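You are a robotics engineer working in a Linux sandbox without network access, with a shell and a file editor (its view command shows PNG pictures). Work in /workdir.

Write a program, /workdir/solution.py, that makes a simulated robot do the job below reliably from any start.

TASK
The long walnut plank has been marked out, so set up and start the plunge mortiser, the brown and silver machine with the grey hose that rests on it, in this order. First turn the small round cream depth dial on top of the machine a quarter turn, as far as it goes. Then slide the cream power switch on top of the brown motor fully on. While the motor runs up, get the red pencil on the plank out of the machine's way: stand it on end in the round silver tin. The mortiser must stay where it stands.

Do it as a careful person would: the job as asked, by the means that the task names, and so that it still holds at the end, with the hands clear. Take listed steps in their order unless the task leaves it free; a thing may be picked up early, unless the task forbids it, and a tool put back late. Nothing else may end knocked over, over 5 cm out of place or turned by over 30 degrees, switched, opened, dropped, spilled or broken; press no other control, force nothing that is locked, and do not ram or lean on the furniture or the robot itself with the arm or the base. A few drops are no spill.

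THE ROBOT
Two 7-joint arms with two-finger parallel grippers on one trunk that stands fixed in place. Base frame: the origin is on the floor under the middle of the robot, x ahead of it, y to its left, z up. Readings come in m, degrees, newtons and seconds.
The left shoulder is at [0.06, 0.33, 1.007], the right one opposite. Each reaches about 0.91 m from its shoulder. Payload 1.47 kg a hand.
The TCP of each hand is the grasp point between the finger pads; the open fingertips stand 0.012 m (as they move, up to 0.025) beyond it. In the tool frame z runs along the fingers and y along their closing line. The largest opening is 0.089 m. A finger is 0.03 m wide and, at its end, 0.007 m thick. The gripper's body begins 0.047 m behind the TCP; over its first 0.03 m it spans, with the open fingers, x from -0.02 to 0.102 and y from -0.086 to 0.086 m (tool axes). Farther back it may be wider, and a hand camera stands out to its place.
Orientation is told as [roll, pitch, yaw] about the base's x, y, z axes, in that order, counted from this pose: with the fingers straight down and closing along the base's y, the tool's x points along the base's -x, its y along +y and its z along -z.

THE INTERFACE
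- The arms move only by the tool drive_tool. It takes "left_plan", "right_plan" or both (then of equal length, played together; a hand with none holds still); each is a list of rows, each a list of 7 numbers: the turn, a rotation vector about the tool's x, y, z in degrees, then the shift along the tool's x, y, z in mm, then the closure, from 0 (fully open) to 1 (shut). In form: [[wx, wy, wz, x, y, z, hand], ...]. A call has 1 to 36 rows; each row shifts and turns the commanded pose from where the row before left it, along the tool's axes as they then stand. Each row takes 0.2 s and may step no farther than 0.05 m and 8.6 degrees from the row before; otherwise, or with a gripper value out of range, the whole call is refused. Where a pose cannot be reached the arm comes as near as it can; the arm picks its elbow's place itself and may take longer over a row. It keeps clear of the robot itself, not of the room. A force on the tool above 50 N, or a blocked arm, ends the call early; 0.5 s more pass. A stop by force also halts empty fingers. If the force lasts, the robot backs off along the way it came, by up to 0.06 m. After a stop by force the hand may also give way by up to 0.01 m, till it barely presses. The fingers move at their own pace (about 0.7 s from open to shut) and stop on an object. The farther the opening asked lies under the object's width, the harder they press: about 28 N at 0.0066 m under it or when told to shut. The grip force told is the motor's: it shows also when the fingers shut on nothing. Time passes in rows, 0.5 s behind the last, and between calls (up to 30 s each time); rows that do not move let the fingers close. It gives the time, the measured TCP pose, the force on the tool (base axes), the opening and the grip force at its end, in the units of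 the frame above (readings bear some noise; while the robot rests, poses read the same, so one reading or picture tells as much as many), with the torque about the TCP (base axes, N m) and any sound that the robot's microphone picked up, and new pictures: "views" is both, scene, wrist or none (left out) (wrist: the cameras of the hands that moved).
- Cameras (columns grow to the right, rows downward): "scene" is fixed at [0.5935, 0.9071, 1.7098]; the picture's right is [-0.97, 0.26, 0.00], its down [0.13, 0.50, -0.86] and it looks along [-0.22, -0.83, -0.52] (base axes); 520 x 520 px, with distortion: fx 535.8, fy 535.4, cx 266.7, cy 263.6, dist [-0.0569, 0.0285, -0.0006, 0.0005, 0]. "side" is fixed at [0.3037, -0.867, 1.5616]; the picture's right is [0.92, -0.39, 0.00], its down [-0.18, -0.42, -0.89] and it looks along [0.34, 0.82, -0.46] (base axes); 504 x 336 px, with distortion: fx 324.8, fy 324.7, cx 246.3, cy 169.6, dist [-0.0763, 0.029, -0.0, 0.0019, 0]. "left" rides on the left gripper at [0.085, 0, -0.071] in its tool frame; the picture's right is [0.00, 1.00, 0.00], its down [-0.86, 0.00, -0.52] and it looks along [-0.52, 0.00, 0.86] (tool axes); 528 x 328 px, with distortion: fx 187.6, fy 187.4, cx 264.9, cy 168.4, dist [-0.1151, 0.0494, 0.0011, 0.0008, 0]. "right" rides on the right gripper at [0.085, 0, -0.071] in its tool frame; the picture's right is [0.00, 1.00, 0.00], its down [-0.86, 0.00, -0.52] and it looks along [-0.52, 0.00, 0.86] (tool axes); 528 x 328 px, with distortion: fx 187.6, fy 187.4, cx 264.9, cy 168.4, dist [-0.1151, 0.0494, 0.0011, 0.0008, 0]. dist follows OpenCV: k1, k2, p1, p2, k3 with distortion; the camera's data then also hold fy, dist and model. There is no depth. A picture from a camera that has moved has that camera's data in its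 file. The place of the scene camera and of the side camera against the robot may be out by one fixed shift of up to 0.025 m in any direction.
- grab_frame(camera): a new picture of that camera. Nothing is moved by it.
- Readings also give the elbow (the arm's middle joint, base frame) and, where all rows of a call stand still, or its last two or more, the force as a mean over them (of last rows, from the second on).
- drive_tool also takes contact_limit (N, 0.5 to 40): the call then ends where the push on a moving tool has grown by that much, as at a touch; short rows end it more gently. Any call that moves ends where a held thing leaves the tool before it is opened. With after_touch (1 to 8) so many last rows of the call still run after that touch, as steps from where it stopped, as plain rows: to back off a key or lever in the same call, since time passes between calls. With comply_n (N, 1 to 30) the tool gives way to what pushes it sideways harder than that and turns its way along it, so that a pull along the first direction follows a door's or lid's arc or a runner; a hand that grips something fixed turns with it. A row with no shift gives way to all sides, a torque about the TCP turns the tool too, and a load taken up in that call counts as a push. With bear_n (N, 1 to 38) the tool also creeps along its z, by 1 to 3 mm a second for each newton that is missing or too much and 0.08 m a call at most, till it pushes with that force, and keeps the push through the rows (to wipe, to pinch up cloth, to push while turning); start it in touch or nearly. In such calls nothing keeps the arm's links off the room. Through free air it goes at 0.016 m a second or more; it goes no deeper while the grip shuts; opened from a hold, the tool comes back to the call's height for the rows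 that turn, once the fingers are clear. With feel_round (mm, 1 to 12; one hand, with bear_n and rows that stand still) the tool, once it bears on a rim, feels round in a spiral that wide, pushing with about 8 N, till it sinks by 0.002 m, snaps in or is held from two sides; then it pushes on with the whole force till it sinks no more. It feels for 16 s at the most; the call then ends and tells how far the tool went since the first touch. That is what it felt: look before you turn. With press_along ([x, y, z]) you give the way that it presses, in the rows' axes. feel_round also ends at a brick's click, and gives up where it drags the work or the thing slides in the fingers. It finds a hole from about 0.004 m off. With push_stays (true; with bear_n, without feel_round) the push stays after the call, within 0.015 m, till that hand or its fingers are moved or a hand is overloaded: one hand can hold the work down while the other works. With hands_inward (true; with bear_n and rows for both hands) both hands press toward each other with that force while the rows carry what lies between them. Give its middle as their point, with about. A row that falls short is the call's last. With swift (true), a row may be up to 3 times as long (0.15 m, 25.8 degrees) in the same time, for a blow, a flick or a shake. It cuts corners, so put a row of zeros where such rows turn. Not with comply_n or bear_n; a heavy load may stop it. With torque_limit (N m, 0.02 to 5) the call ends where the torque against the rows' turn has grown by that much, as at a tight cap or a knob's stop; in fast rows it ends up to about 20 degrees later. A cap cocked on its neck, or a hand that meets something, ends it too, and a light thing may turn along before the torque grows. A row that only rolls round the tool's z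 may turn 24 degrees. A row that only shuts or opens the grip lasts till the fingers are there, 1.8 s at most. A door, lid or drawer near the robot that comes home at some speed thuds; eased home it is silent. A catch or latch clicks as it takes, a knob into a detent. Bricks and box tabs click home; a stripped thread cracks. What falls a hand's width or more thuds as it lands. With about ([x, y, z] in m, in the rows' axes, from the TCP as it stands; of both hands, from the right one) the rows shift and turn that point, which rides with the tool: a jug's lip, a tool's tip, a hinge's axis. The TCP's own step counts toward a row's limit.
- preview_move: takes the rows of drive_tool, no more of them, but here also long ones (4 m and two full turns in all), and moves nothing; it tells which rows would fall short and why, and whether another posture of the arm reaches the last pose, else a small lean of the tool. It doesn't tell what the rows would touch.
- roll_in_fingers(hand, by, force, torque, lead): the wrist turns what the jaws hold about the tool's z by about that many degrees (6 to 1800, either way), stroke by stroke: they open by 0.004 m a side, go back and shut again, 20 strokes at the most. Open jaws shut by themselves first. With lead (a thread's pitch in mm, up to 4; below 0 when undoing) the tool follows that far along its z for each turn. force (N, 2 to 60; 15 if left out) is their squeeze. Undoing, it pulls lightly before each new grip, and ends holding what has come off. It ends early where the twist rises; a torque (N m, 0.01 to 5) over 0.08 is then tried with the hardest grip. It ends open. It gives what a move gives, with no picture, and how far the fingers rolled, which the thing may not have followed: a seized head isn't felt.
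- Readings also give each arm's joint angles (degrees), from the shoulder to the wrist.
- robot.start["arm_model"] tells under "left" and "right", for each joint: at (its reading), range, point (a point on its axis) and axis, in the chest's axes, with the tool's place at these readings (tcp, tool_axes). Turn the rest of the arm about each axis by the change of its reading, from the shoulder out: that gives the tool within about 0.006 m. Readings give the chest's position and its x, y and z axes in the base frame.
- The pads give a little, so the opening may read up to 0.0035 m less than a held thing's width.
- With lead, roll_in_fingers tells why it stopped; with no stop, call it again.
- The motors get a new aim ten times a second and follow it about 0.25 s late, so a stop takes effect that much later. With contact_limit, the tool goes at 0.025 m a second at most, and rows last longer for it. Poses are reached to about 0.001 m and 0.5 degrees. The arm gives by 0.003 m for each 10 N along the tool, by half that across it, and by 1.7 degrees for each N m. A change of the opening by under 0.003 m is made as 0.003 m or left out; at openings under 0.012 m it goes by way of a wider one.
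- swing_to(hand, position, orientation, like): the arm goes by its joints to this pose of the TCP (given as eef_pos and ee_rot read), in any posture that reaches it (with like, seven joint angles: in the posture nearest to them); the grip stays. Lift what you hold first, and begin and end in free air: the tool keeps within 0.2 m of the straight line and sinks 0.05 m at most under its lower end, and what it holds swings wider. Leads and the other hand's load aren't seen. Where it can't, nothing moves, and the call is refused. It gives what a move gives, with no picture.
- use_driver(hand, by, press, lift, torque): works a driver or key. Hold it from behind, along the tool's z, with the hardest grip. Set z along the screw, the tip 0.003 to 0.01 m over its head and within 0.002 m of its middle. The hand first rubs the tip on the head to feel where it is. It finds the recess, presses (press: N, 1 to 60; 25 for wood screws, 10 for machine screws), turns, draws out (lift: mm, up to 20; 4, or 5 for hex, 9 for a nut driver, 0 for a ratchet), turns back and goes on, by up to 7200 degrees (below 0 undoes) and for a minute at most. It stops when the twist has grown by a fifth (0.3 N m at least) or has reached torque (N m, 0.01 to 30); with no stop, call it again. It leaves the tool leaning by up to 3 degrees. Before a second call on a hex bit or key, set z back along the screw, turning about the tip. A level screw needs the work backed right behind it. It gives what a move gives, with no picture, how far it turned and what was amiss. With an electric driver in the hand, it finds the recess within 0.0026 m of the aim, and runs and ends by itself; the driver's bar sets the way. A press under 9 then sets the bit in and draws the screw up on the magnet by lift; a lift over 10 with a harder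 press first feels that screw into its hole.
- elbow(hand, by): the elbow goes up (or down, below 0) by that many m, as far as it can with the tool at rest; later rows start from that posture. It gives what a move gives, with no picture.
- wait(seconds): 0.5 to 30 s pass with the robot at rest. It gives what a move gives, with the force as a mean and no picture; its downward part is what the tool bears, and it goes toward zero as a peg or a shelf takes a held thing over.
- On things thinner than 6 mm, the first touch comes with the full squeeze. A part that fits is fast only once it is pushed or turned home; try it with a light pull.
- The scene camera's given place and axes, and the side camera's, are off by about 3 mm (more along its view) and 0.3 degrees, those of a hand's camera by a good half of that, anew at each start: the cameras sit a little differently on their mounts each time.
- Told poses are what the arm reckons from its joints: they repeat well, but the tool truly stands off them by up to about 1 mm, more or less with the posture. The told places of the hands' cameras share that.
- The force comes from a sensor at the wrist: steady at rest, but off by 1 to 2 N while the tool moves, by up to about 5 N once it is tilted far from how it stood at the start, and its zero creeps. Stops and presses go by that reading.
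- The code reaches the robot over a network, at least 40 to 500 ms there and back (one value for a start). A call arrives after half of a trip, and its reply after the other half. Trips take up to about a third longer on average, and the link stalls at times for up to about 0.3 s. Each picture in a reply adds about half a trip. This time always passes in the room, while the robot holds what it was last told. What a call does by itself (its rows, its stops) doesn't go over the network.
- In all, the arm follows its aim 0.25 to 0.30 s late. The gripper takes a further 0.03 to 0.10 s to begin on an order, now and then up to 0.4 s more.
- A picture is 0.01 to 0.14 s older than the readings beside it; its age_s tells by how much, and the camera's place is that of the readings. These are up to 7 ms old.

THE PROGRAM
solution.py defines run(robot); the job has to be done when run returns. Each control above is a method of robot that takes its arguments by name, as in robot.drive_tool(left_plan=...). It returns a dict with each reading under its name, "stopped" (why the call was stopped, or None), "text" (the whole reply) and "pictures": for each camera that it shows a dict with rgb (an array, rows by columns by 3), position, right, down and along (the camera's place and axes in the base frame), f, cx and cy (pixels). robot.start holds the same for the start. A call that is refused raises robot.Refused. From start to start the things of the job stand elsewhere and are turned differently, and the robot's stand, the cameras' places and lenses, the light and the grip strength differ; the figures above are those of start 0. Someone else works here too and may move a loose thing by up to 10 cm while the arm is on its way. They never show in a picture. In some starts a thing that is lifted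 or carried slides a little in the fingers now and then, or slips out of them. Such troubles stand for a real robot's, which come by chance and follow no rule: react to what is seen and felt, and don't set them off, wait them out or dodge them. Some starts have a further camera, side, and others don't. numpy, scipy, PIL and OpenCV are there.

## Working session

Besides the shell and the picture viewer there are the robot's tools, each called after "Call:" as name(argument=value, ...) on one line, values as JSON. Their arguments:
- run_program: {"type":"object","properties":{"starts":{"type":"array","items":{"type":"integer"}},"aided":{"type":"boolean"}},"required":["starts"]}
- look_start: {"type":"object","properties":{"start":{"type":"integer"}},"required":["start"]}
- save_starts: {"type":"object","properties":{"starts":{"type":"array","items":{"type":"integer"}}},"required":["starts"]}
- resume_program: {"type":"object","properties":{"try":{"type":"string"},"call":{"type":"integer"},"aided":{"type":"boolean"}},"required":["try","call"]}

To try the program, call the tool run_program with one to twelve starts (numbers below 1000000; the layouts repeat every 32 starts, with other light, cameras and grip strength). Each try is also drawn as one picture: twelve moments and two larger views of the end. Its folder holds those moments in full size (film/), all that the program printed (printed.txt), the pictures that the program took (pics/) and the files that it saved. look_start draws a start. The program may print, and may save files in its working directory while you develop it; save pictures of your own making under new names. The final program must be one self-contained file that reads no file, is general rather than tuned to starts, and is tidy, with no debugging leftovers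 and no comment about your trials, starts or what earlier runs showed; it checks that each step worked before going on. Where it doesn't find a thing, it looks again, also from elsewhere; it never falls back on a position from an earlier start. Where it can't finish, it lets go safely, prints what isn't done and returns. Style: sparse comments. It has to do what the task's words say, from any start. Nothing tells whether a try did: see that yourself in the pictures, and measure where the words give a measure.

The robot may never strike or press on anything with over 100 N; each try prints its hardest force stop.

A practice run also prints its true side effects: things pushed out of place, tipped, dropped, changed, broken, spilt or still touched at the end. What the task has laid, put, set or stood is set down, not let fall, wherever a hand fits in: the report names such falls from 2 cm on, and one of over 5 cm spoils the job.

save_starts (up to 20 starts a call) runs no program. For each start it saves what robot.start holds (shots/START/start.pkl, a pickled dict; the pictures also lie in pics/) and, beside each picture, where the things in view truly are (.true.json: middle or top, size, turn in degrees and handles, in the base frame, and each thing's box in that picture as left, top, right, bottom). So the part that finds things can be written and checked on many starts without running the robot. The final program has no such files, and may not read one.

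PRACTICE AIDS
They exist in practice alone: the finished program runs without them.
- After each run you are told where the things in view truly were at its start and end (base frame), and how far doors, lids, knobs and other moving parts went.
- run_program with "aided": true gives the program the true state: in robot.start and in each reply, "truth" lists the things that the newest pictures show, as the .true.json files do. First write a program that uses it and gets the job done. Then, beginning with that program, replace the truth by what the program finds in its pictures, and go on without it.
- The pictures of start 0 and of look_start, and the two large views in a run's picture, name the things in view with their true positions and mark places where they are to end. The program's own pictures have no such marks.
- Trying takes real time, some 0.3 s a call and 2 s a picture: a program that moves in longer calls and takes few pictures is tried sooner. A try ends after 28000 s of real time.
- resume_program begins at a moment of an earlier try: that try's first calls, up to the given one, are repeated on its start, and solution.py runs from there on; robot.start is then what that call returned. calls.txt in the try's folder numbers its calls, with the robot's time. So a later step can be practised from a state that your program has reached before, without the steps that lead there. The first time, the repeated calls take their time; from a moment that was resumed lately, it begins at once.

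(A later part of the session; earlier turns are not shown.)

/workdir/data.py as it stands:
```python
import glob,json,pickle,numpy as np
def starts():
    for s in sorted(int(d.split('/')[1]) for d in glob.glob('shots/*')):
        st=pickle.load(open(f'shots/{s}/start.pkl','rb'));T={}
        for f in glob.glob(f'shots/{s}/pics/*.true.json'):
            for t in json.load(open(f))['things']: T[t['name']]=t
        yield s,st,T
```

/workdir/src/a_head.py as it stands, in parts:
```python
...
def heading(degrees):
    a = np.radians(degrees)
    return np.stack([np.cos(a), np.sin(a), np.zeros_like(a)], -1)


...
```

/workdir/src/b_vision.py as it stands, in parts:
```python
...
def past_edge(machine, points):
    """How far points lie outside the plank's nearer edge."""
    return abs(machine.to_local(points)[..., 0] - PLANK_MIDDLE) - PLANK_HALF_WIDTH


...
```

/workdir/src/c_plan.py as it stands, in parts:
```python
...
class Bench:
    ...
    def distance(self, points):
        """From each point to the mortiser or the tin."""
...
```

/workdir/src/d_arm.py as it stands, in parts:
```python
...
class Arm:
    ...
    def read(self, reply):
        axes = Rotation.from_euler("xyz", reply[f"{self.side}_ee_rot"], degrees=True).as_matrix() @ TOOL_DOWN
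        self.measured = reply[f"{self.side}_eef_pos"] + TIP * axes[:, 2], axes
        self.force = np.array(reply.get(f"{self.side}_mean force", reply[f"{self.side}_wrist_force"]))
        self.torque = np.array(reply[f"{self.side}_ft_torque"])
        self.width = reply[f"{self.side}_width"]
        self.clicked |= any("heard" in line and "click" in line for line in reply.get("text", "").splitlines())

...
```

```bash
cd /workdir && cat src/c_plan.py src/d_arm.py
```

```text
# ---------------------------------------------------------------- planning

# Spheres (x, y, z, radius) round the hand, in tool axes from the TCP; the first four are the fingers.
HAND = np.array([(0, s * 0.014, z, 0.017) for s in (-1, 1) for z in (0.012, -0.015)]
                + [(0, s * y, z, r) for s in (-1, 1) for y, z, r in (
                    (0.028, -0.035, 0.017), (0.048, -0.046, 0.017), (0.028, -0.07, 0.030), (0.012, -0.115, 0.040))]
                + [(-0.043, 0, -0.095, 0.027), (0.09, 0, -0.075, 0.025), (0.06, 0, -0.1, 0.015)]
                + [(0, 0, z, 0.041) for z in (-0.16, -0.21, -0.255)])
# Rounded blocks (x from, x to, y from, y to, top, radius) round the mortiser, in its frame.
MORTISER = np.array([(-0.28, 0.06, -0.02, 0.02, -0.030, 0.030),       # motor
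                     (0.07, 0.12, -0.052, 0.052, 0.005, 0.012),       # bridge
                     (0.13, 0.24, -0.04, 0.04, -0.020, 0.020),        # fence and knob
                     (0.055, 0.055, -0.066, -0.066, -0.042, 0.009),   # fence lock
                     (-0.05, 0.04, -0.068, -0.068, -0.094, 0.019),    # dust nozzle
                     (-0.22, -0.05, -0.072, -0.072, -0.091, 0.023),   # hose cuff
                     (-0.27, -0.22, -0.06, 0.15, -0.015, 0.022),      # hose loop
                     (-0.20, 0.30, 0.15, 0.45, -0.050, 0.020)])       # hose run
DETOUR_COST = 20.0


@dataclass
class Bench:
    machine: Frame
    tin: np.ndarray = None

    @property
    def plank(self):
        return self.machine.origin[2] - DIAL_ABOVE_PLANK

    def headroom(self, points):
        """From each point to the plank or to the bench under it."""
        above = points[..., 2] - self.plank
        return np.minimum(np.hypot(past_edge(self.machine, points).clip(0), above.clip(0)), above + PLANK_THICKNESS)

    def distance(self, points):
        """From each point to the mortiser or the tin."""
        x, y, z = np.moveaxis(self.machine.to_local(points)[..., None], -2, 0)
        x0, x1, y0, y1, top, radius = MORTISER.T
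        outside = (x - x.clip(x0, x1)) ** 2 + (y - y.clip(y0, y1)) ** 2 + (z - top).clip(0) ** 2
        distance = (np.sqrt(outside) - radius).min(-1)
        if self.tin is not None:
            d = points - self.tin
            side = np.linalg.norm(d[..., :2], axis=-1) - TIN_RADIUS - 0.002
            distance = np.minimum(distance, np.hypot(side.clip(0), d[..., 2].clip(0)))
        return distance


def wrist_point(shoulder, tips, axes):
    z = axes[..., 2]
    flange = tips - (TIP + FLANGE_LENGTH) * z
    out = flange - shoulder
    across = out - (out * z).sum(-1, keepdims=True) * z
    return flange - WRIST_OFFSET * across / (np.linalg.norm(across, axis=-1, keepdims=True) + 1e-9)


def stretch(shoulder, tips, axes):
    return np.linalg.norm(wrist_point(shoulder, tips, axes) - shoulder, axis=-1)


def hand_clearance(bench, tips, axes):
    """Least room round the hand; the fingers are free to touch what lies under them."""
    centres = tips[..., None, :] + np.einsum("...ij,kj->...ki", axes, HAND[:, :3] - (0, 0, TIP))
    over_plank = (centres[..., 4:, 2] - HAND[4:, 3]).min(-1) - bench.plank
    room = bench.headroom(centres) - HAND[:, 3]
    beside = np.minimum(room[..., 4:].min(-1), past_edge(bench.machine, tips))
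    above = np.where(tips[..., 2] > bench.plank - 0.01, over_plank, beside)
    return np.minimum((bench.distance(centres) - HAND[:, 3]).min(-1), above)


def twist(axes):
    """The bearing of the camera's side once the tool's tilt is taken out."""
    x, z = axes[..., 0], axes[..., 2]
    level = x[..., :2] + z[..., :2] * (x[..., 2] / (1 - z[..., 2]))[..., None]
    return bearing(level)


def wrist_bend(wrist, axes):
    """Degrees by which the tool is bent down from the forearm and sideways; `wrist` counts from the shoulder."""
    reach = np.linalg.norm(wrist, axis=-1, keepdims=True)
    outward = heading(bearing(wrist))
    corner = np.arccos(((reach ** 2 + FOREARM ** 2 - UPPER_ARM ** 2) / (2 * reach * FOREARM)).clip(-1, 1))
    pitch = np.arcsin(wrist[..., 2:] / reach) - corner - np.radians(FOREARM_KINK)
    under = np.sin(pitch) * outward - np.cos(pitch) * UP
    return [np.degrees(np.arcsin((way * axes[..., 2]).sum(-1).clip(-1, 1))) for way in (under, np.cross(outward, UP))]


def pose_cost(bench, shoulder, tips, axes):
    """Large where a pose is cramped, near a limit of the arm, or out of the question (inf)."""
    roll = abs(wrap(twist(axes) - bearing(tips - shoulder)))
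    wrist = wrist_point(shoulder, tips, axes) - shoulder
    reach, inner = np.linalg.norm(wrist, axis=-1), np.linalg.norm(wrist[..., :2], axis=-1)
    down, sideways = wrist_bend(wrist, axes)
    clear = hand_clearance(bench, tips, axes)
    excess = np.array([(reach - 0.615) / 0.02, (0.33 - inner) / 0.08, (0.03 - clear) / 0.012, (roll - 120) / 30,
                       (24 - np.hypot(down.clip(0), sideways)) / 7, (5 - down) / 10])
    possible = (reach < ARM_STRETCH) & (inner > 0.18) & (clear > 0.008) & (roll < 160)
    return np.where(possible, (excess.clip(0) ** 2).sum(0), np.inf)


def cheapest(cost):
    return np.argsort(cost)[:np.isfinite(cost).sum()]


@dataclass
class Grasp:
    cost: float
    tip: np.ndarray
    axes: np.ndarray
    hold: Hold
    kind: tuple


def grasps(bench, shoulder, pencil):
    """Ways to take the pencil, cheapest first; the fingers lean toward its free end."""
    options = np.array(list(itertools.product((1, -1), (0.052, 0.040, 0), (0, 8, 15, 22, 29, 35, 42, 50, 58),
                                              (0, 4, -4, 8, -8), (0, 12, -12, 24, -24), (0, 180))), float)
    way, offset, tilt, side, swivel, camera = options.T
    yaw = bearing(pencil.along) + 90 * (1 - way) + swivel
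    free = heading(yaw)
    axes = turn(free, side) @ turn(heading(yaw - 90), tilt) @ turn(UP, yaw + camera + 180) @ TOOL_DOWN
    place = pencil.middle - (way * offset)[:, None] * pencil.along
    tips = place + np.outer(abs(axes[:, 2, 0]) * FINGER_HALF_WIDTH - PENCIL_RADIUS, UP)
    cost = np.maximum(pose_cost(bench, shoulder, tips, axes), pose_cost(bench, shoulder, tips + 0.02 * UP, axes))
    cost += (side / 4) ** 2 + (swivel / 10) ** 2 + ((tilt - 15) / 20) ** 2 + (offset == 0.040) + 6 * (camera == 0)
    # Closing at an angle swings the pencil round; it needs room for that and must stay off the plank's edge.
    middles = place + offset[:, None] * free
    swept = middles[:, None] + np.linspace(-0.09, 0.09, 10)[:, None] * free[:, None]
    cramped = (bench.distance(swept).min(1) < 0.012) | (abs(past_edge(bench.machine, middles)) < 0.01)
    cost[(swivel != 0) & cramped] = np.inf
    for i in cheapest(cost):
        hold = Hold(axes[i].T @ (middles[i] + PENCIL_LENGTH / 2 * free[i] - tips[i]), axes[i].T @ free[i])
        yield Grasp(cost[i], tips[i], axes[i], hold, (offset[i], tilt[i], camera[i]))


@dataclass
class Insertion:
    cost: float
    tip: np.ndarray
    axes: np.ndarray
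    down: np.ndarray


def insertion(bench, shoulder, hold):
    """The cheapest pose with the pencil's free end on the tin's floor; its cost is inf if there is none."""
    toward, lean = np.array(list(itertools.product(np.arange(-180, 180, 10.0), (0.0, 6.0, 12.0)))).T
    level = unit(UP - hold.along * hold.along[2])
    in_tool = np.array([hold.along, level, np.cross(hold.along, level)])
    back = turn(heading(toward - 90), -lean)
    down, ahead = back @ -UP, np.einsum("nij,nj->ni", back, heading(toward))
    axes = np.stack([down, ahead, np.cross(down, ahead)], -1) @ in_tool
    foot = bench.tin - (TIN_HEIGHT - TIN_FLOOR) * UP + (down - down * UP) * 0.04
    tips = foot - axes @ hold.end
    cost = np.maximum(pose_cost(bench, shoulder, tips, axes), pose_cost(bench, shoulder, tips - 0.11 * down, axes))
    tilt = np.degrees(np.arccos(-axes[:, 2, 2]))
    cost += (wrap(toward - bearing(bench.tin - shoulder)) / 45) ** 2 + (lean / 12) ** 2 + ((tilt - 70) / 8).clip(0) ** 2
    cost[tilt > 84] = np.inf
    i = cost.argmin()
    return Insertion(cost[i], tips[i], axes[i], down[i])


@dataclass
class Plan:
    """Who takes the pencil and how; if not `direct`, it is only put down again in a better place."""
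    cost: float
    arm: object
    grasp: Grasp
    direct: bool


def plan_transfer(bench, arms, pencil, failures):
    """The easiest way to bring the pencil into the tin, or None."""
    best = None
    for arm in arms:
        known = {}
        for grasp in grasps(bench, arm.shoulder, pencil):
            if best and grasp.cost > best.cost:
                break
            if grasp.kind not in known:
                known[grasp.kind] = min(insertion(bench, arm.shoulder, grasp.hold).cost, DETOUR_COST)
            cost = grasp.cost + known[grasp.kind] + 2 * failures[arm.side, grasp.kind]
            if best is None or cost < best.cost:
                best = Plan(cost, arm, grasp, known[grasp.kind] < DETOUR_COST)
    return best


def resting_pose(bench, arms, shoulder, grasp):
    """A pose that lays the held pencil on the plank where it is easy to take again, or None."""
    spots = grid(PLANK_MIDDLE + np.array([-0.03, 0, 0.03]), np.arange(-0.66, -0.15, 0.03), PENCIL_RADIUS - DIAL_ABOVE_PLANK)
    middles, swing = (np.array(v) for v in zip(*itertools.product(
        bench.machine.to_base(spots.reshape(-1, 3)), (0, 25, -25, 50, -50))))
    axes, hold = turn(UP, swing) @ grasp.axes, grasp.hold
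    tips = middles - axes @ (hold.end - PENCIL_LENGTH / 2 * hold.along)
    room = bench.distance(hold.points(tips, axes)).min(1)
    cost = np.maximum(pose_cost(bench, shoulder, tips, axes), pose_cost(bench, shoulder, tips + 0.03 * UP, axes))
    cost += ((0.08 - room) / 0.02).clip(0) ** 2 + (swing / 40) ** 2 + np.linalg.norm(tips - grasp.tip, axis=1) / 0.1
    cost[room < 0.035] = np.inf

    def total(i):
        plan = plan_transfer(bench, arms, Pencil(middles[i], axes[i] @ hold.along), Counter())
        return cost[i] + (plan.cost if plan else 2 * DETOUR_COST)

    return min(((total(i), tips[i], axes[i]) for i in cheapest(cost)[:12]), key=lambda c: c[0], default=(None,))[1:]


def within_reach(shoulder, tips, axes):
    """The axes, tilted outward about the fingertips as far as the arm's length demands."""
    hinge = heading(bearing(tips - shoulder) - 90)
    for _ in range(8):
        axes = turn(hinge, (stretch(shoulder, tips, axes) - ARM_STRETCH).clip(0, 0.04) / 0.0047) @ axes
    return axes


def blend(shoulder, start, goal):
    """Poses from start to goal; the hand rolls the way round that the wrist allows."""
    ends = []
    for tip, axes in (start, goal):
        z = axes[:, 2]
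        lean = np.degrees(np.arccos(np.clip(-z[2], -1, 1))) * heading(bearing(z))
        radial = bearing(tip - shoulder)
        ends.append(np.r_[tip, radial + wrap(twist(axes) - radial), lean])
    change = ends[1] - ends[0]
    count = int(max(np.linalg.norm(change[:3]) / 0.02, np.linalg.norm(change[3:]) / 5)) + 2
    way = np.linspace(*ends, count)
    hinges = np.cross(way[:, 4:], UP)
    return way[:, :3], turn(hinges, 1) @ turn(UP, way[:, 3] + 180) @ TOOL_DOWN


def route(bench, shoulder, start, goal, hold=None, margin=0.03):
    """Poses from above the start to above the goal that pass over whatever is in the way."""
    tips, axes = blend(shoulder, start, goal)
    steps = np.arange(len(tips))
    if hold:
        # A carried pencil stays over the middle of the plank.
        astray = bench.machine.to_local(hold.points(tips, axes)[:, 4])[:, 0] - PLANK_MIDDLE
        leeway = 0.012 * (np.minimum(steps, steps[::-1]) - 1).clip(0)
        tips -= np.outer(astray.clip(-leeway, leeway), heading(bench.machine.yaw))
    raised = tips[:, None] + np.arange(0, 0.3, 0.005)[:, None] * UP
    leaned = within_reach(shoulder, raised, np.repeat(axes[:, None], raised.shape[1], 1))
    lowest = raised[..., 2] - finger_drop(leaned, 0.03)
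    room = hand_clearance(bench, raised, leaned)
    if hold:
        points = hold.points(raised, leaned)
        room = np.minimum(room, bench.distance(points).min(-1) + 0.005)
        lowest = np.minimum(lowest, points[..., 2].min(-1) - PENCIL_RADIUS)
    free = (room > margin) & (lowest > bench.plank + 0.015)
    if not free.any(1).all():
        raise Failed("there is no free way for the hand")
    heights = raised[np.arange(len(tips)), free.argmax(1), 2]
    heights = (heights - 0.02 * (abs(steps[:, None] - steps) - 1).clip(0)).max(1)
    tips[:, 2] = np.minimum(np.maximum.accumulate(heights), np.maximum.accumulate(heights[::-1])[::-1])
    return list(zip(tips, within_reach(shoulder, tips, axes)))


def behind_fingers(points):
    """Whether the shut fingers hide points (tool axes, from the TCP) from the hand's camera."""
    rays = points - CAMERA_AT
    _, y, z = np.moveaxis(CAMERA_AT + rays * (FINGER_HALF_WIDTH - CAMERA_AT[0]) / rays[..., :1], -1, 0)
    return abs(y) < np.interp(z, (-0.05, -0.02, TIP, TIP + 0.005), (0.08, 0.026, 0.016, 0.0))


def beside_tin(bench, shoulder, start, way_in, hold):
    """A fingertip place, reached by a low way, with the pencil upright and the tin in sight."""
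    spokes = heading(np.arange(0, 360, 20.0))
    stops = way_in.tip + np.vstack([0.08 * spokes, 0.11 * spokes]) + 0.018 * UP
    cost = pose_cost(bench, shoulder, stops, np.broadcast_to(way_in.axes, (len(stops), 3, 3)))
    astray = bench.machine.to_local(hold.points(stops, way_in.axes)[:, 4])[:, 0] - PLANK_MIDDLE
    cost += (astray / np.where(astray < 0, 0.018, 0.03)) ** 2
    cost += (np.linalg.norm(stops - start[0], axis=1) + np.linalg.norm(stops - way_in.tip, axis=1)) / 0.04
    best = np.inf, None
    for i in cheapest(cost):
        if cost[i] < best[0]:
            tips, axes = map(np.array, zip(*route(bench, shoulder, start, (stops[i], way_in.axes), hold)))
            heights = hold.points(tips, axes)[..., 2].min(1) - bench.plank
            hidden = behind_fingers((bench.tin + TIN_RADIUS * spokes - tips[-1]) @ axes[-1] + (0, 0, TIP)).mean()
            total = cost[i] + (heights - 0.03).clip(0).sum() / 0.1 + (hidden / 0.1) ** 2
            best = min(best, (total, stops[i]), key=lambda b: b[0])
    if best[1] is None or np.isinf(way_in.cost):
        raise Failed("the tin stands out of reach")
    return best[1]


# ---------------------------------------------------------------- the arms

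class Arm:
    """One arm. Its poses are the point midway between the fingertips and the tool's axes."""

    def __init__(self, robot, side):
        self.robot, self.side = robot, side
        self.outward = 1 if side == "left" else -1
        self.shoulder = np.add(robot.start["arm_model"][side]["point"][0], robot.start["chest position"])
        self.opening = FULL_OPENING
        self.camera_offset = np.zeros(3)
        self.unfolded = False
        self.clicked = False
        self.read(robot.start)
        self.tip, self.axes = self.measured

    def read(self, reply):
        axes = Rotation.from_euler("xyz", reply[f"{self.side}_ee_rot"], degrees=True).as_matrix() @ TOOL_DOWN
        self.measured = reply[f"{self.side}_eef_pos"] + TIP * axes[:, 2], axes
        self.force = np.array(reply.get(f"{self.side}_mean force", reply[f"{self.side}_wrist_force"]))
        self.torque = np.array(reply[f"{self.side}_ft_torque"])
        self.width = reply[f"{self.side}_width"]
        self.clicked |= any("heard" in line and "click" in line for line in reply.get("text", "").splitlines())

    def drive(self, poses, **options):
        """One row for each pose; tells why it stopped early, or None."""
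        for first in range(0, len(poses), 36):
            rows, (tip, axes) = [], (self.tip, self.axes)
            for next_tip, next_axes in poses[first:first + 36]:
                shift = axes.T @ (next_tip - tip - TIP * (next_axes[:, 2] - axes[:, 2]))
                row = [*rotation_between(axes, next_axes), *1000 * shift, 1 - self.opening / FULL_OPENING]
                rows.append([float(value) for value in row])
                tip, axes = next_tip, next_axes
            reply = self.robot.drive_tool(**{f"{self.side}_plan": rows}, **options)
            self.read(reply)
            self.tip, self.axes = self.measured if reply["stopped"] else (tip, axes)
            if reply["stopped"]:
                return reply["stopped"]
        return None

    def follow(self, way, step=0.03, angle=7.0, rest=2, **options):
        """Straight from pose to pose, in rows of at most `step` and `angle`, then `rest` still rows."""
        poses, (tip, axes) = [], (self.tip, self.axes)
        for next_tip, next_axes in way:
            twirl = rotation_between(axes, next_axes)
            count = int(np.ceil(max(np.linalg.norm(next_tip - tip) / step, np.linalg.norm(twirl) / angle) - 1e-6))
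            poses += [(tip + s * (next_tip - tip), axes @ turn(twirl, s)) for s in np.linspace(0, 1, count + 1)[1:]]
            tip, axes = next_tip, next_axes
        return self.drive(poses + [(tip, axes)] * rest, **options)

    def shift(self, by, **options):
        return self.follow([(self.tip + by, self.axes)], **options)

    def touch(self, by, limit=3.0, step=0.002):
        """Creep until something is felt; tells whether it was."""
        return self.shift(by, step=step, rest=0, contact_limit=limit) is not None

    def grip(self, opening):
        if opening != self.opening:
            self.opening = opening
            self.follow([], rest=2)

    def travel(self, bench, tip, axes, hold=None, land=False):
        """Over all obstacles to a pose; without `land` it stays as far above it as they demand."""
        self.unfold()
        way = route(bench, self.shoulder, (self.tip, self.axes), (tip, axes), hold)
        way += [(tip, axes)] * land
        stopped = self.follow(way, rest=3)
        if stopped and hold and not self.holds_pencil():
            return
        tip, axes = self.measured
        if stopped or np.linalg.norm(tip - self.tip) > 0.01 or np.linalg.norm(rotation_between(axes, self.axes)) > 5:
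            self.tip, self.axes = self.measured
            raise Failed(f"the {self.side} arm did not get where it was sent")

    def rest_pose(self):
        yaw = 15.0 * self.outward
        return self.shoulder + 0.36 * heading(yaw) + 0.28 * UP, tool_axes(yaw, 15.0)

    def unfold(self):
        """Into the posture with the camera outward, from which the wrist can roll both ways."""
        if self.unfolded:
            return
        tip, axes = self.rest_pose()
        reply = self.robot.swing_to(
            hand=self.side, position=(tip - TIP * axes[:, 2]).tolist(),
            orientation=Rotation.from_matrix(axes @ TOOL_DOWN).as_euler("xyz", degrees=True).tolist(),
            like=[-15.0, -10.0, 0.0, 75.0, 0.0, 100.0, 0.0])
        self.read(reply)
        if reply["stopped"]:
            self.tip, self.axes = self.measured
            raise Failed(f"the {self.side} arm was stopped: {reply['stopped']}")
        self.tip, self.axes, self.unfolded = tip, axes, True

    def holds_pencil(self):
        return self.opening == 0 and 0.003 < self.width < 0.013

    def picture(self):
        tip, axes = self.measured
        view = View(self.robot.grab_frame(camera=self.side)["pictures"][self.side], axes @ self.camera_offset)
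        view.hide_hand(tip - TIP * axes[:, 2], axes, self.width)
        return view

    def look_down(self, bench, point, height, yaw):
        """A picture from `height` straight above a point, or as nearly so as the arm reaches."""
        radial = bearing(point - self.shoulder)
        axes = tool_axes(radial + np.clip(wrap(yaw - radial), -70, 70), CAMERA_SLANT)
        tip = point + height * UP - axes @ (CAMERA_AT - (0, 0, TIP))
        while stretch(self.shoulder, tip, turn(heading(radial - 90), 15) @ axes) > ARM_STRETCH:
            tip = tip - 0.01 * unit((tip - self.shoulder) * (1, 1, 0))
        self.travel(bench, tip, axes)
        self.grip(FULL_OPENING)
        return self.picture()
```

```bash
cd /workdir && cat src/b_vision.py; cat hooks.py; cat ev.sh pl.sh; cat tmc.py
```

```text
# ---------------------------------------------------------------- pictures

def grid(xs, ys, z=0.0):
    x, y = np.meshgrid(xs, ys)
    return np.stack([x, y, np.full_like(x, z)], -1)


class View:
    """A picture with its camera. `hidden` marks the pixels that show the camera's own hand."""

    def __init__(self, picture, shift=(0.0, 0.0, 0.0)):
        self.rgb = np.asarray(picture["rgb"], np.float32)[..., :3]
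        self.position = np.asarray(picture["position"], float) + shift
        self.axes = np.array([picture["right"], picture["down"], picture["along"]], float)
        self.focal = np.array([picture["f"], picture.get("fy", picture["f"])])
        self.centre = np.array([picture["cx"], picture["cy"]])
        self.dist = np.asarray(picture.get("dist", np.zeros(5)), float)
        self.hidden = np.zeros(self.rgb.shape[:2], np.uint8)

    def project(self, points):
        d = (np.asarray(points, float) - self.position) @ self.axes.T
        depth = np.maximum(d[..., 2], 1e-3)
        x, y = np.clip(d[..., 0] / depth, -3, 3), np.clip(d[..., 1] / depth, -3, 3)
        k1, k2, p1, p2, k3 = self.dist
        r = x * x + y * y
        gain = 1 + r * (k1 + r * (k2 + r * k3))
        bent = np.stack([x * gain + 2 * p1 * x * y + p2 * (r + 2 * x * x),
                         y * gain + p1 * (r + 2 * y * y) + 2 * p2 * x * y], -1)
        return np.where(d[..., 2:] > 1e-3, bent * self.focal + self.centre, -1e3)

    def sample(self, points):
        """Colours at a 2-D array of base points, and whether each is in sight."""
        pixels = self.project(points).astype(np.float32)
        colours = cv2.remap(self.rgb, pixels, None, cv2.INTER_LINEAR, borderMode=cv2.BORDER_REPLICATE)
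        return colours, cv2.remap(self.hidden, pixels, None, cv2.INTER_NEAREST, borderValue=1) == 0

    def hide_hand(self, tcp, axes, opening):
        half = opening / 2
        tip = 0.014 if opening > 0.08 else TIP + 0.002
        parts = [[(x, y, -0.043) for x in (-0.03, 0.024) for y in (-0.06, 0.06)]]
        for side in (-1, 1):
            for levels in (((tip, 0.010), (-0.02, 0.020)), ((-0.02, 0.020), (-0.045, 0.055))):
                parts.append([(x, side * (half + y), z) for x in (-0.018, 0.018)
                              for z, thick in levels for y in (-0.002, thick)])
        for part in parts:
            corners = self.project(tcp + np.array(part) @ axes.T)
            cv2.fillConvexPoly(self.hidden, cv2.convexHull(corners.round().astype(np.int32)), 1)

    def on_level(self, point, z):
        """Where the line of sight through `point` meets the level z."""
        ray = point - self.position
        return self.position + ray * (z - self.position[2]) / ray[2]


def lightness(colours):
    return np.log(colours.mean(-1) + 15)


def redness(colours):
    return (colours[..., 0] - colours[..., 1]) / (colours[..., 0] + colours[..., 1] + 20)


def peaks(score, spacing, floor, count):
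    tops = (score >= cv2.dilate(score, np.ones((spacing, spacing), np.uint8))) & (score > floor)
    return sorted(zip(*np.nonzero(tops)), key=lambda rc: -score[rc])[:count]


def ranked(fits):
    return sorted(fits, key=lambda fit: -fit[0])


def correlation(values, model):
    values, model = values - values.mean(-1, keepdims=True), model - model.mean()
    return values @ model / (np.linalg.norm(values, axis=-1) * np.linalg.norm(model) + 1e-6)


def mortiser_model():
    """Points on the mortiser's top with the lightness and redness to expect there."""
    motor = grid(np.arange(-0.070, 0.025, 0.003), np.arange(-0.021, 0.022, 0.003), -0.013).reshape(-1, 3)
    x, y = motor[:, 0], motor[:, 1]
    bar = (abs(x) < 0.013) & (abs(y) < 0.004)
    plate = (abs(x + SWITCH_BEHIND_DIAL) < 0.011) & (abs(y) < 0.008)
    disc = (np.hypot(x, y) < 0.015) & ~bar
    motor[bar, 2], motor[plate, 2] = -0.002, -0.008
    neck = grid(np.arange(-0.19, -0.09, 0.005), [-0.008, 0.0, 0.008], -0.04).reshape(-1, 3)
    bridge = grid(np.arange(0.088, 0.11, 0.007), np.arange(-0.04, 0.041, 0.01), 0.008).reshape(-1, 3)
    light = np.r_[np.where(bar | plate, 1.0, np.where(disc, -0.1, 0.0)), np.zeros(len(neck)), np.ones(len(bridge))]
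    red = np.r_[np.where(bar | plate | disc, 0.0, 1.0), np.ones(len(neck)), np.zeros(len(bridge))]
    return np.vstack([motor, neck, bridge]), light, red


def find_mortiser(view):
    """Rough frames that the mortiser may have in a picture, likeliest first."""
    model, light, red = mortiser_model()

    def best_fit(places, yaws):
        frames = [Frame(p, yaw) for p in places for yaw in yaws]
        colours, seen = view.sample(np.array([f.to_base(model) for f in frames]))
        score = (correlation(lightness(colours), light) + correlation(redness(colours), red)) / 2 * seen.mean(-1)
        return score.max(), frames[score.argmax()]

    points = grid(np.arange(0.2, 1.1, 0.002), np.arange(-0.9, 0.9, 0.002), SEARCH_HEIGHT)
    colours, seen = view.sample(points)
    level = lightness(colours)
    spots = (cv2.GaussianBlur(level, None, 2) - cv2.GaussianBlur(level, None, 7)) * seen
    fits = ranked(best_fit([points[rc]], np.arange(0, 360, 7.5)) for rc in peaks(spots, 9, 0.1, 120))
    nudges = grid(np.arange(-0.008, 0.009, 0.002), np.arange(-0.008, 0.009, 0.002)).reshape(-1, 3)
    fits = ranked(best_fit(f.origin + nudges, f.yaw + np.arange(-8, 9, 2)) for _, f in fits[:4])
    return [frame for score, frame in fits if score > 0.55]


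@dataclass
class Controls:
    eye: np.ndarray
    dial: np.ndarray
    bar_yaw: float
    switch: np.ndarray


def find_controls(view, machine):
    """The cream bar and the cream slider in a picture from close above, or None."""
    step = 0.0005
    points = machine.to_base(grid(np.arange(-0.11, 0.07, step), np.arange(-0.06, 0.06, step)))
    colours, seen = view.sample(points)
    level = cv2.GaussianBlur(colours[..., 1], None, 1)
    rise = cv2.morphologyEx(level, cv2.MORPH_TOPHAT, np.ones((61, 61), np.uint8))
    for share in (0.45, 0.33, 0.22, 0.6):
        count, labels = cv2.connectedComponents((rise > share * np.percentile(rise, 99)).astype(np.uint8))
        bars, plates = [], []
        for label in range(1, count):
            blob = labels == label
            if not 500 < blob.sum() < 3200 or not seen[blob].all():
                continue
            spread, directions = np.linalg.eigh(np.cov(points[blob][:, :2].T))
            width, length = np.sqrt(12 * spread)
            middle = points[blob].mean(0)
            if 0.022 < length < 0.036 and 0.006 < width < 0.0135:
                bars.append((middle, bearing(directions[:, 1])))
            elif 0.018 < length < 0.033 and 0.014 < width < 0.024:
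                plates.append(middle)
        found = [Controls(view.position, dial, yaw, plate) for (dial, yaw), plate in itertools.product(bars, plates)
                 if 0.024 < np.linalg.norm(dial - plate) < 0.056 and abs(wrap(bearing(dial - plate) - machine.yaw)) < 15]
        if found:
            return min(found, key=lambda c: np.linalg.norm(c.dial - machine.origin))
    return None


def fit_mortiser(sightings, height):
    """From (tool axes, controls) pairs: the mortiser's frame, the camera's offset, the slider's distance."""
    rows, values = [np.eye(7)[4:] * 0.15], [np.zeros(3)]
    for axes, controls in sightings:
        for i, (seen_at, z) in enumerate(((controls.dial, height), (controls.switch, height - SWITCH_BELOW_BAR))):
            slope = (seen_at - controls.eye)[:2] / (seen_at - controls.eye)[2]
            rows.append(np.c_[np.eye(4)[2 * i:2 * i + 2], np.outer(slope, axes[2]) - axes[:2]])
            values.append(controls.eye[:2] + slope * (z - controls.eye[2]))
    dial, switch, offset = np.split(np.linalg.lstsq(np.vstack(rows), np.concatenate(values), rcond=None)[0], (2, 4))
    return Frame(np.r_[dial, height], bearing(dial - switch)), offset, np.linalg.norm(dial - switch)


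def bench_grid(machine, step, height):
    """Points at a height above the plank, all along it and to both sides of it."""
    xs, ys = np.arange(PLANK_MIDDLE - 0.2, PLANK_MIDDLE + 0.3, step), np.arange(-1.0, 0.6, step)
    return machine.to_base(grid(xs, ys, height - DIAL_ABOVE_PLANK))


@dataclass
class Pencil:
    middle: np.ndarray
    along: np.ndarray
    in_sight: float = 1.0


def stripe(view, starts, ends, count=48):
    """How much redder and lighter than its two flanks each segment is along its length; NaN out of sight."""
    points = starts[:, None] + np.linspace(0, 1, count)[:, None] * (ends - starts)[:, None]
    sight = points - view.position
    across = np.cross(sight, (ends - starts)[:, None])
    reach = 0.007 + 1.5 * np.linalg.norm(sight, axis=-1, keepdims=True) / view.focal[0]
    across *= reach / (np.linalg.norm(across, axis=-1, keepdims=True) + 1e-9)
    (middle, seen), (left, _), (right, _) = (view.sample(points + side * across) for side in (0, 1, -1))
    return [np.where(seen, tone(middle) - np.maximum(tone(left), tone(right)), np.nan) for tone in (redness, lightness)]


def past_edge(machine, points):
    """How far points lie outside the plank's nearer edge."""
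    return abs(machine.to_local(points)[..., 0] - PLANK_MIDDLE) - PLANK_HALF_WIDTH


def find_pencil(view, machine):
    """The pencil lying on the plank or on the bench beside it, or None."""
    step = 0.002
    points = bench_grid(machine, step, PENCIL_RADIUS)
    colours, seen = view.sample(points)
    red = cv2.GaussianBlur(redness(colours), None, 0.6)
    ridge = cv2.morphologyEx(red, cv2.MORPH_TOPHAT, cv2.getStructuringElement(cv2.MORPH_ELLIPSE, (11, 11)))
    ridge = np.clip(ridge - 0.03, 0, 0.15) * seen
    half = int(0.07 / step)
    responses = []
    for angle in range(0, 180, 4):
        kernel = np.zeros((2 * half + 1,) * 2, np.float32)
        dx, dy = (heading(angle)[:2] * half).round().astype(int)
        cv2.line(kernel, (half - dx, half - dy), (half + dx, half + dy), 1.0)
        responses.append(cv2.filter2D(ridge, -1, kernel / kernel.sum(), borderType=cv2.BORDER_CONSTANT))
    responses = np.array(responses)
    fits = []
    for r, c in peaks(responses.max(0), 21, 0.03, 8):
        score, pencil = fit_pencil(view, points[r, c], machine.yaw + 4 * responses[:, r, c].argmax())
        if past_edge(machine, pencil.middle) > 0:
            lower = view.on_level(pencil.middle, pencil.middle[2] - PLANK_THICKNESS)
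            score, pencil = fit_pencil(view, lower, bearing(pencil.along))
        fits.append((score * pencil.in_sight ** 2, pencil))
    fits = ranked(fits)
    return fits[0][1] if fits and fits[0][0] > 0.1 else None


def fit_pencil(view, middle, yaw):
    """The score and place of the pencil that fits best near a level line."""
    offsets = np.arange(-0.005, 0.0051, 0.0005)
    for _ in range(2):
        along, across = heading(yaw), heading(yaw + 90)
        a, b = (m.ravel()[:, None] for m in np.meshgrid(offsets, offsets))
        starts, ends = middle - 0.06 * along + a * across, middle + 0.06 * along + b * across
        fit = np.nan_to_num(stripe(view, starts, ends)[0]).clip(0).mean(1)
        weight = np.clip(fit - 0.75 * fit.max(), 1e-9, None)
        start, end = (np.average(p, 0, weight) for p in (starts, ends))
        middle, yaw = (start + end) / 2, bearing(end - start)
    return fit_length(view, middle, heading(yaw))


def fit_length(view, middle, along):
    """Slide the pencil's pattern along a line, either way round. The paint may glint instead of showing red."""
    stations = np.arange(-200, 201) * 0.001
    red, light = (tone[0] for tone in stripe(view, (middle - 0.2 * along)[None], (middle + 0.2 * along)[None], 401))
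    seen, pixels = np.isfinite(red), view.project(middle + stations[:, None] * along)
    weight = seen * np.linalg.norm(np.gradient(pixels, axis=0), axis=1).clip(0, 3)
    red, light, near = np.nan_to_num(red), np.nan_to_num(light), seen & (abs(stations) < PENCIL_LENGTH / 2)
    if near.sum() < 30:
        return 0.0, Pencil(middle, along)
    strength = max(np.percentile(red[near], 75), 0.05)
    red = np.clip(red / strength / 0.4 - 0.5, 0, 1)
    shows = np.maximum(red, np.clip(light / 0.15 - 0.5, 0, 1))
    fits = []
    for way in (1, -1):
        place = way * (stations - stations[100:-100, None])
        ferrule = (place > FERRULE[0]) & (place < FERRULE[1])
        painted = (place > -PENCIL_LENGTH / 2) & (place < PAINT_END) & ~ferrule
        match = (painted * (2 * shows - 1) + ferrule * (shows - 2 * red)) @ weight
        best = round(np.median(np.flatnonzero(match >= match.max() - 1e-6)))
        cover = np.average((shows + red) / 2, weights=weight * painted[best] + 1e-9)
        beyond = red[abs(place[best]) > PENCIL_LENGTH / 2 + 0.01].mean()
        pencil = Pencil(middle + stations[100 + best] * along, along, seen[painted[best]].mean())
        fits.append((match[best], strength * cover ** 2 * (1 - beyond) ** 2, pencil))
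    return ranked(fits)[0][1:]


def confirm_pencil(view, pencil, slack):
    """The pencil as this picture shows it, if that is within `slack` of where it is expected; else None."""
    score, seen = fit_pencil(view, pencil.middle, bearing(pencil.along))
    return seen if score > 0.04 and np.linalg.norm(seen.middle - pencil.middle) < slack else None


@dataclass
class Hold:
    """The pencil in the hand, in tool axes from between the fingertips: its free end and the way to it."""
    end: np.ndarray
    along: np.ndarray

    def points(self, tips, axes):
        local = self.end - np.linspace(0, PENCIL_LENGTH, 9)[:, None] * self.along
        return tips[..., None, :] + np.einsum("...ij,kj->...ki", axes, local)

    def swung(self, degrees):
        along = turn(ACROSS_FINGERS, degrees) @ self.along
        return Hold(self.end + (self.end @ self.along) * (along - self.along), along)


def find_swing(view, tip, axes, hold):
    """Degrees by which the held pencil has swung, from where its red ends between the fingers; or None."""
    slope = np.degrees(np.arctan2(hold.along[2], -hold.along[0]))
    if not -10 < slope < 38:
        return 0.0  # Held so steeply, it is seen end on.
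    swings = np.arange(43 - slope, -9, -0.5)
    ends = hold.swung(swings).end[:, None] + np.arange(-0.012, 0.0121, 0.001)[:, None] * ACROSS_FINGERS
    red = cv2.GaussianBlur(redness(view.sample(tip + ends @ axes.T)[0]), None, 0.8).max(1)
    drop = red[:-6] - red[6:]
    return swings[drop.argmax() + 4] if drop.max() > 0.04 else None


def rim_score(view, centres):
    """How well a ring brighter than a grey inside shows all round each centre."""
    spokes = heading(np.arange(0, 360, 10.0))
    rings = [view.sample(centres[:, None] + r * spokes) for r in TIN_RADIUS + np.array([-0.012, -0.005, 0, 0.003])]
    (core, _), (inside, seen_in), (rim, _), (outside, seen_out) = rings
    edge = np.maximum(lightness(rim), lightness(outside)) - lightness(inside)
    seen = seen_in & seen_out
    edge = np.sort(np.where(seen, np.tanh(edge.clip(-0.1) / 0.6), 0), 1)
    colourful = np.median(abs(redness(core)), 1)
    return (edge[:, 4:20].mean(1) + edge.mean(1)) / 2 * np.clip(1.6 - colourful / 0.1, 0, 1)


def fit_tin(view, centre, slack):
    """The score and place of the rim that fits best within `slack` of a point."""
    places = centre + grid(*[np.arange(-slack, slack + 0.0005, 0.001)] * 2).reshape(-1, 3)
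    score = rim_score(view, places)
    return score.max(), np.average(places, 0, np.clip(score - 0.9 * score.max(), 1e-9, None))


def find_tin(view, machine):
    """The middle of the tin's rim, or None."""
    points = bench_grid(machine, 0.004, TIN_HEIGHT)
    score = np.array([rim_score(view, row) for row in points], np.float32)
    fits = ranked(fit_tin(view, points[rc], 0.004) for rc in peaks(score, 7, 0.05, 6))
    return fits[0][1] if fits and fits[0][0] > 0.58 else None


def standing_score(views, tin):
    """How clearly two of the pictures show one red line that rises from the tin's floor past its rim."""
    spots = grid(np.arange(-0.027, 0.028, 0.003), np.arange(-0.027, 0.028, 0.003)).reshape(-1, 3)
    spots = spots[np.linalg.norm(spots, axis=1) < TIN_RADIUS]
    feet, crossings = (np.array(p) for p in zip(*itertools.product(spots[::3], spots)))
    rise = crossings - feet + (TIN_HEIGHT - TIN_FLOOR) * UP
    rise /= np.linalg.norm(rise, axis=1, keepdims=True)
    starts = tin + crossings
    scores = [np.median(np.nan_to_num(stripe(v, starts, starts + 0.055 * rise, 12)[0]), 1) for v in views]
    return np.sort(scores, 0)[-2].max()




# ---- dev hooks
import sys, time as _time, os as _os
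_LOG=open('log.txt','w');_print=print
def print(*a):
    _print(*a,file=_LOG,flush=True)
    if str(a[0]).startswith(('Not','END')): _print(*a)
_T={'t':0,'truth':{},'n':0}
def _fmt(x):
    if isinstance(x,View): return 'View'
    if isinstance(x,np.ndarray): return 'R' if x.shape==(3,3) else str(x.round(4).tolist())
    if isinstance(x,(float,np.floating)): return f'{x:.4g}'
    if isinstance(x,(list,tuple)): return '('+','.join(map(_fmt,x[:4]))+')'
    if isinstance(x,Arm): return x.side
    if hasattr(x,'__dataclass_fields__'): return type(x).__name__[0]+'<'+' '.join(_fmt(getattr(x,k)) for k in x.__dataclass_fields__)+'>'
    return str(x)
def _wrap(f,name):
    def g(*a,**k):
        r=f(*a,**k);print(f"{_T['t']:.0f} {name} -> {_fmt(r)}");return r
    return g
for _n in 'find_mortiser find_controls fit_mortiser find_pencil find_tin standing_score find_swing plan_shift confirm_pencil'.split():
    if _n in globals(): globals()[_n]=_wrap(globals()[_n],_n)
_pt=plan_transfer
def plan_transfer(b,a,p,f):
    r=_pt(b,a,p,f)
    if sys._getframe(1).f_code.co_name!='total': print('plan_transfer',None if r is None else (round(r.cost,1),r.arm.side,[float(x) for x in r.grasp.kind],'side',round(np.degrees(np.arcsin(r.grasp.axes[2,1]))),'swivel',round(wrap(bearing(r.grasp.axes@r.grasp.hold.along)-bearing(p.along),180)),r.direct))
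    return r
_fl=fit_length
def fit_length(*a):
    r=_fl(*a);_T['fl']=r[0];return r
_cp=confirm_pencil
def confirm_pencil(v,p,s):
    r=_cp(v,p,s);print('   confirm score',round(_T['fl'],2),None if r is None else (1000*Frame(p.middle,bearing(p.along)).to_local(r.middle)).round(1));return r
for _n in 'feel_height read_controls lower_fork twist_to_stop push_to_stop pick bring_to_tin stands survey lower_into_tin'.split():
    if hasattr(Job,_n): setattr(Job,_n,_wrap(getattr(Job,_n),_n))
_ft=fit_tin
def fit_tin(v,c,sl):
    r=_ft(v,c,sl)
    if sl>.005: print('   tin again',round(float(r[0]),2),(1000*(r[1]-c)).round(1))
    return r
_ranked=ranked
def ranked(fits):
    r=_ranked(fits)
    if 2<len(r)<10: print('   scores',[round(float(f[0]),2) for f in r[:3]])
    return r
class _Robot:
    def __init__(s,r): s.r=r;s.start=r.start;s.Refused=r.Refused;s.note(r.start)
    def note(s,r):
        _T['t']=r.get('time_s',_T['t'])
        for t in r.get('truth') or []:
            old=_T['truth'].get(t['name']);_T['truth'][t['name']]=t
            key=lambda t:[t.get(k) for k in ('centre','top','yaw','tilt','now') if k in t]
            if t['name'] in ('pencil','brush pot','depth stop dial','mortiser power switch') and (old is None or key(old)!=key(t)): print('   TRUTH',t['name'],key(t))
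        j=_T.get('job');p=[t for t in r.get('truth') or [] if t['name']=='pencil']
        if j and j.held and p:
            tip,ax=j.arm.measured;p=p[0]
            print('   INHAND centre',(1000*ax.T@(np.array(p['centre'])-tip)).round(0),'model',(1000*(j.held.hold.end-.086*j.held.hold.along)).round(0))
    def __getattr__(s,n):
        def f(**k):
            j=_T.get('job')
            if n=='drive_tool' and j and j.held and 'truth' in s.start and WATCH: k['views']='scene'
            drop=False
            if DROP and n=='drive_tool' and j and j.held and not _T.get('dropped'):
                key='left_plan' if 'left_plan' in k else 'right_plan';rows=k[key]
                if len(rows)>8 and rows[0][6]==1:
                    _T['carry']=_T.get('carry',0)+1
                    if _T['carry']>1 or _RNG.random()<.5:
                        c=int(_RNG.integers(2,len(rows)-4));k[key]=rows[:c]+[w[:6]+[.72] for w in rows[c:c+4]]
                        drop=_T['dropped']=True;print('   DROP carry',_T['carry'],'row',c,'of',len(rows))
            r=getattr(s.r,n)(**k);_T['n']+=1
            if drop:
                r=s.r.drive_tool(**{key:[[0]*6+[1]]*2},views='scene');r['stopped']='the held thing left the tool'
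            if n!='grab_frame' and n!='preview_move':
                h=k.get('hand') or ('left' if 'left_plan' in k else 'right')
                extra=[l for l in r['text'].split('\n') if 'heard' in l or 'short' in l or 'reach' in l or 'slid' in l or 'slip' in l]
                print(f"  #{_T['n']} {r['time_s']:.0f} {n[:5]} {h[0]} {len(k.get(h+'_plan',[]))} p{np.round(r[h+'_eef_pos'],4).tolist()} q{np.round(r[h+'_joint angles']).astype(int).tolist()} F{r.get(h+'_mean force',r[h+'_wrist_force'])} Tz{r[h+'_ft_torque'][2]} w{r[h+'_width']} {(r['stopped'] or '')[:70]} {extra or ''}")
                if j:
                    a=[a for a in j.arms if a.side==h][0];a.read(r)
            s.note(r);return r
        return f
_init=Job.__init__
def _i(s,robot): _init(s,robot);_T['job']=s
Job.__init__=_i
_run=run
def run(robot):
    _run(_Robot(robot));print('END t',_T['t'],'calls',_T['n'])
_pk=Job.pick
def _pick(s,*a):
    r=_pk(s,*a)
    if r and FAKE:
        d=_T.setdefault('fake',float(_RNG.choice([4,10,13])));s.held.hold=s.held.hold.swung(-d);print('   FAKE swing',d)
    return r
Job.pick=_pick
FAKE=True
WATCH=True
DROP=False
_RNG=np.random.default_rng()
#!/bin/bash
for d in runs/$1_start*; do echo "== ${d#runs/}"; ./pl.sh ${d#runs/} | grep -E 'INHAND|pick|plan_tr|tin again|lower_into|standing_sc|left t|Not d|DROP|END|find_swing|FAKE' | uniq | tr '\n' ';' | sed -E 's/np\.(float64|True_)//g; s/plan_transfer/plan/g; s/ +/ /g; s/INHAND centre//g; s/model \[[^]]*\]//2g; s/\. / /g; s/\.\]/]/g; s/#[^;]*left t/LOST/g; s/standing_score/st/g; s/lower_into_tin/low/g; s/ -> /:/g; s/.side.,|.swivel.,//g'; echo; done
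#!/bin/bash
# pencil part of a log, short
sed -n '/push_to_stop/,$p' runs/$1/log.txt | grep -v -E 'scores|find_controls|read_controls|confirm_pencil' | sed -e 's/stopped in row/STOP/; s/ hand): the force on the tool changed.*//' | cut -c1-${2:-150}
import sys,time,collections
src=open('src/a_head.py').read()+open('src/b_vision.py').read()+open('src/c_plan.py').read()
for a,b in zip(sys.argv[1::2],sys.argv[2::2]):
    assert a in src,a
    src=src.replace(a,b)
exec(src)
from data import starts
from types import SimpleNamespace as N
from multiprocessing import Pool
arms=[N(side='left',shoulder=np.array([.06,.33,1.007])),N(side='right',shoulder=np.array([.06,-.33,1.007]))]
jobs=[]
rng=np.random.default_rng(0)
for s,st,T in starts():
    if s>31: break
    m=Frame(np.r_[T['depth stop dial']['centre'][:2],1.076],bearing(T['mortiser power switch']['axis']))
    b=Bench(m,np.r_[T['brush pot']['top'][:2],1.039]);c=np.array(T['pencil']['centre']);al=heading(T['pencil']['yaw'])
    jobs.append((s,0,b,Pencil(c,al)));n=0
    while n<8:
        q=c+rng.uniform(.04,.1)*heading(rng.uniform(0,360));pts=q+np.linspace(-.086,.086,9)[:,None]*al
        if b.distance(pts).min()>.012 and abs(m.to_local(q)[0]-.045)<.075: n+=1;jobs.append((s,n,b,Pencil(q,al)))
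def f(j):
    s,n,b,p=j;r=plan_transfer(b,arms,p,Counter())
    if r is None: return s,n,None,b.machine.to_local(p.middle)[:2].round(2),b.distance(p.middle+np.linspace(-.086,.086,9)[:,None]*p.along).min().round(3)
    a,g=r.arm,r.grasp;i=insertion(b,a.shoulder,g.hold) if r.direct else N(cost=99)
    if not r.direct: print(s,n,'detour',b.machine.to_local(p.middle)[:2].round(2),round(g.cost,1),g.kind[:],[b.machine.to_local(q)[:2].round(2) for q in resting_pose(b,arms,a.shoulder,g)[:1]])
    elif not len(beside_tin(b,a.shoulder,i,g.hold,g.tip))>2: print(s,n,'few stops')
    sw=wrap(bearing(g.axes@g.hold.along)-bearing(p.along),180)
    return s,n,(round(g.cost,1),round(i.cost,1),a.side[0],[float(k) for k in g.kind],round(float(np.degrees(np.arcsin(g.axes[2,1])))),round(float(sw))),b.machine.to_local(p.middle)[:2].round(2),0
R=Pool(2).map(f,jobs)
print('n',len(R),'none',sum(r[2] is None for r in R),'cost>10',sum(r[2] is not None and r[2][0]>10 for r in R),'side',sum(r[2] is not None and r[2][4]!=0 for r in R),'swivel',collections.Counter(abs(r[2][5]) for r in R if r[2]))
for r in R:
    if r[2] is None or (r[1]==0 and r[2][0]>4): print(*r)
```

```bash
cd /workdir && sed -i '/few stops/d' tmc.py && echo BEFORE && timeout 280 python tmc.py | grep -E '^n |None' | head -20
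python - <<'E'
p='src/c_plan.py';s=open(p).read()
old='''    swept = middles[:, None] + np.linspace(-0.09, 0.09, 10)[:, None] * free[:, None]
    cramped = (bench.distance(swept).min(1) < 0.012) | (abs(past_edge(bench.machine, middles)) < 0.01)
'''
new='''    sector = heading(yaw + np.outer((-0.5, 0.0, 0.4), swivel))
    swept = place + (offset + np.linspace(-0.09, 0.09, 10)[:, None])[:, None, :, None] * sector
    cramped = (bench.distance(swept).min((0, 1)) < 0.012) | (abs(past_edge(bench.machine, middles)) < 0.01)
'''
assert old in s
open(p,'w').write(s.replace(old,new))
E
echo AFTER; timeout 280 python tmc.py | grep -E '^n |None' | head -20
```

```text
BEFORE
n 279 none 4 cost>10 4 side 59 swivel Counter({0: 184, 12: 83, 24: 8})
18 4 None [ 0.1  -0.11] 0.029
28 3 None [ 0.1 -0.1] 0.019
28 4 None [-0.02 -0.11] 0.015
28 8 None [ 0.05 -0.12] 0.032
AFTER
n 279 none 4 cost>10 4 side 60 swivel Counter({0: 184, 12: 83, 24: 8})
18 4 None [ 0.1  -0.11] 0.029
28 3 None [ 0.1 -0.1] 0.019
28 4 None [-0.02 -0.11] 0.015
28 8 None [ 0.05 -0.12] 0.032
```

```bash
cd /workdir && timeout 500 python tmc.py "(0, 4, -4, 8, -8)" "(0, 4, -4, 8, -8, 12, -12)" | grep -E '^n |None|detour' | head -20
```

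```text
23 6 detour [ 0.06 -0.13] 10.0 (np.float64(0.0), np.float64(29.0), np.float64(180.0)) [array([ 0.02, -0.18])]
n 279 none 3 cost>10 5 side 61 swivel Counter({0: 184, 12: 84, 24: 8})
18 4 None [ 0.1  -0.11] 0.029
28 3 None [ 0.1 -0.1] 0.019
28 4 None [-0.02 -0.11] 0.015
```

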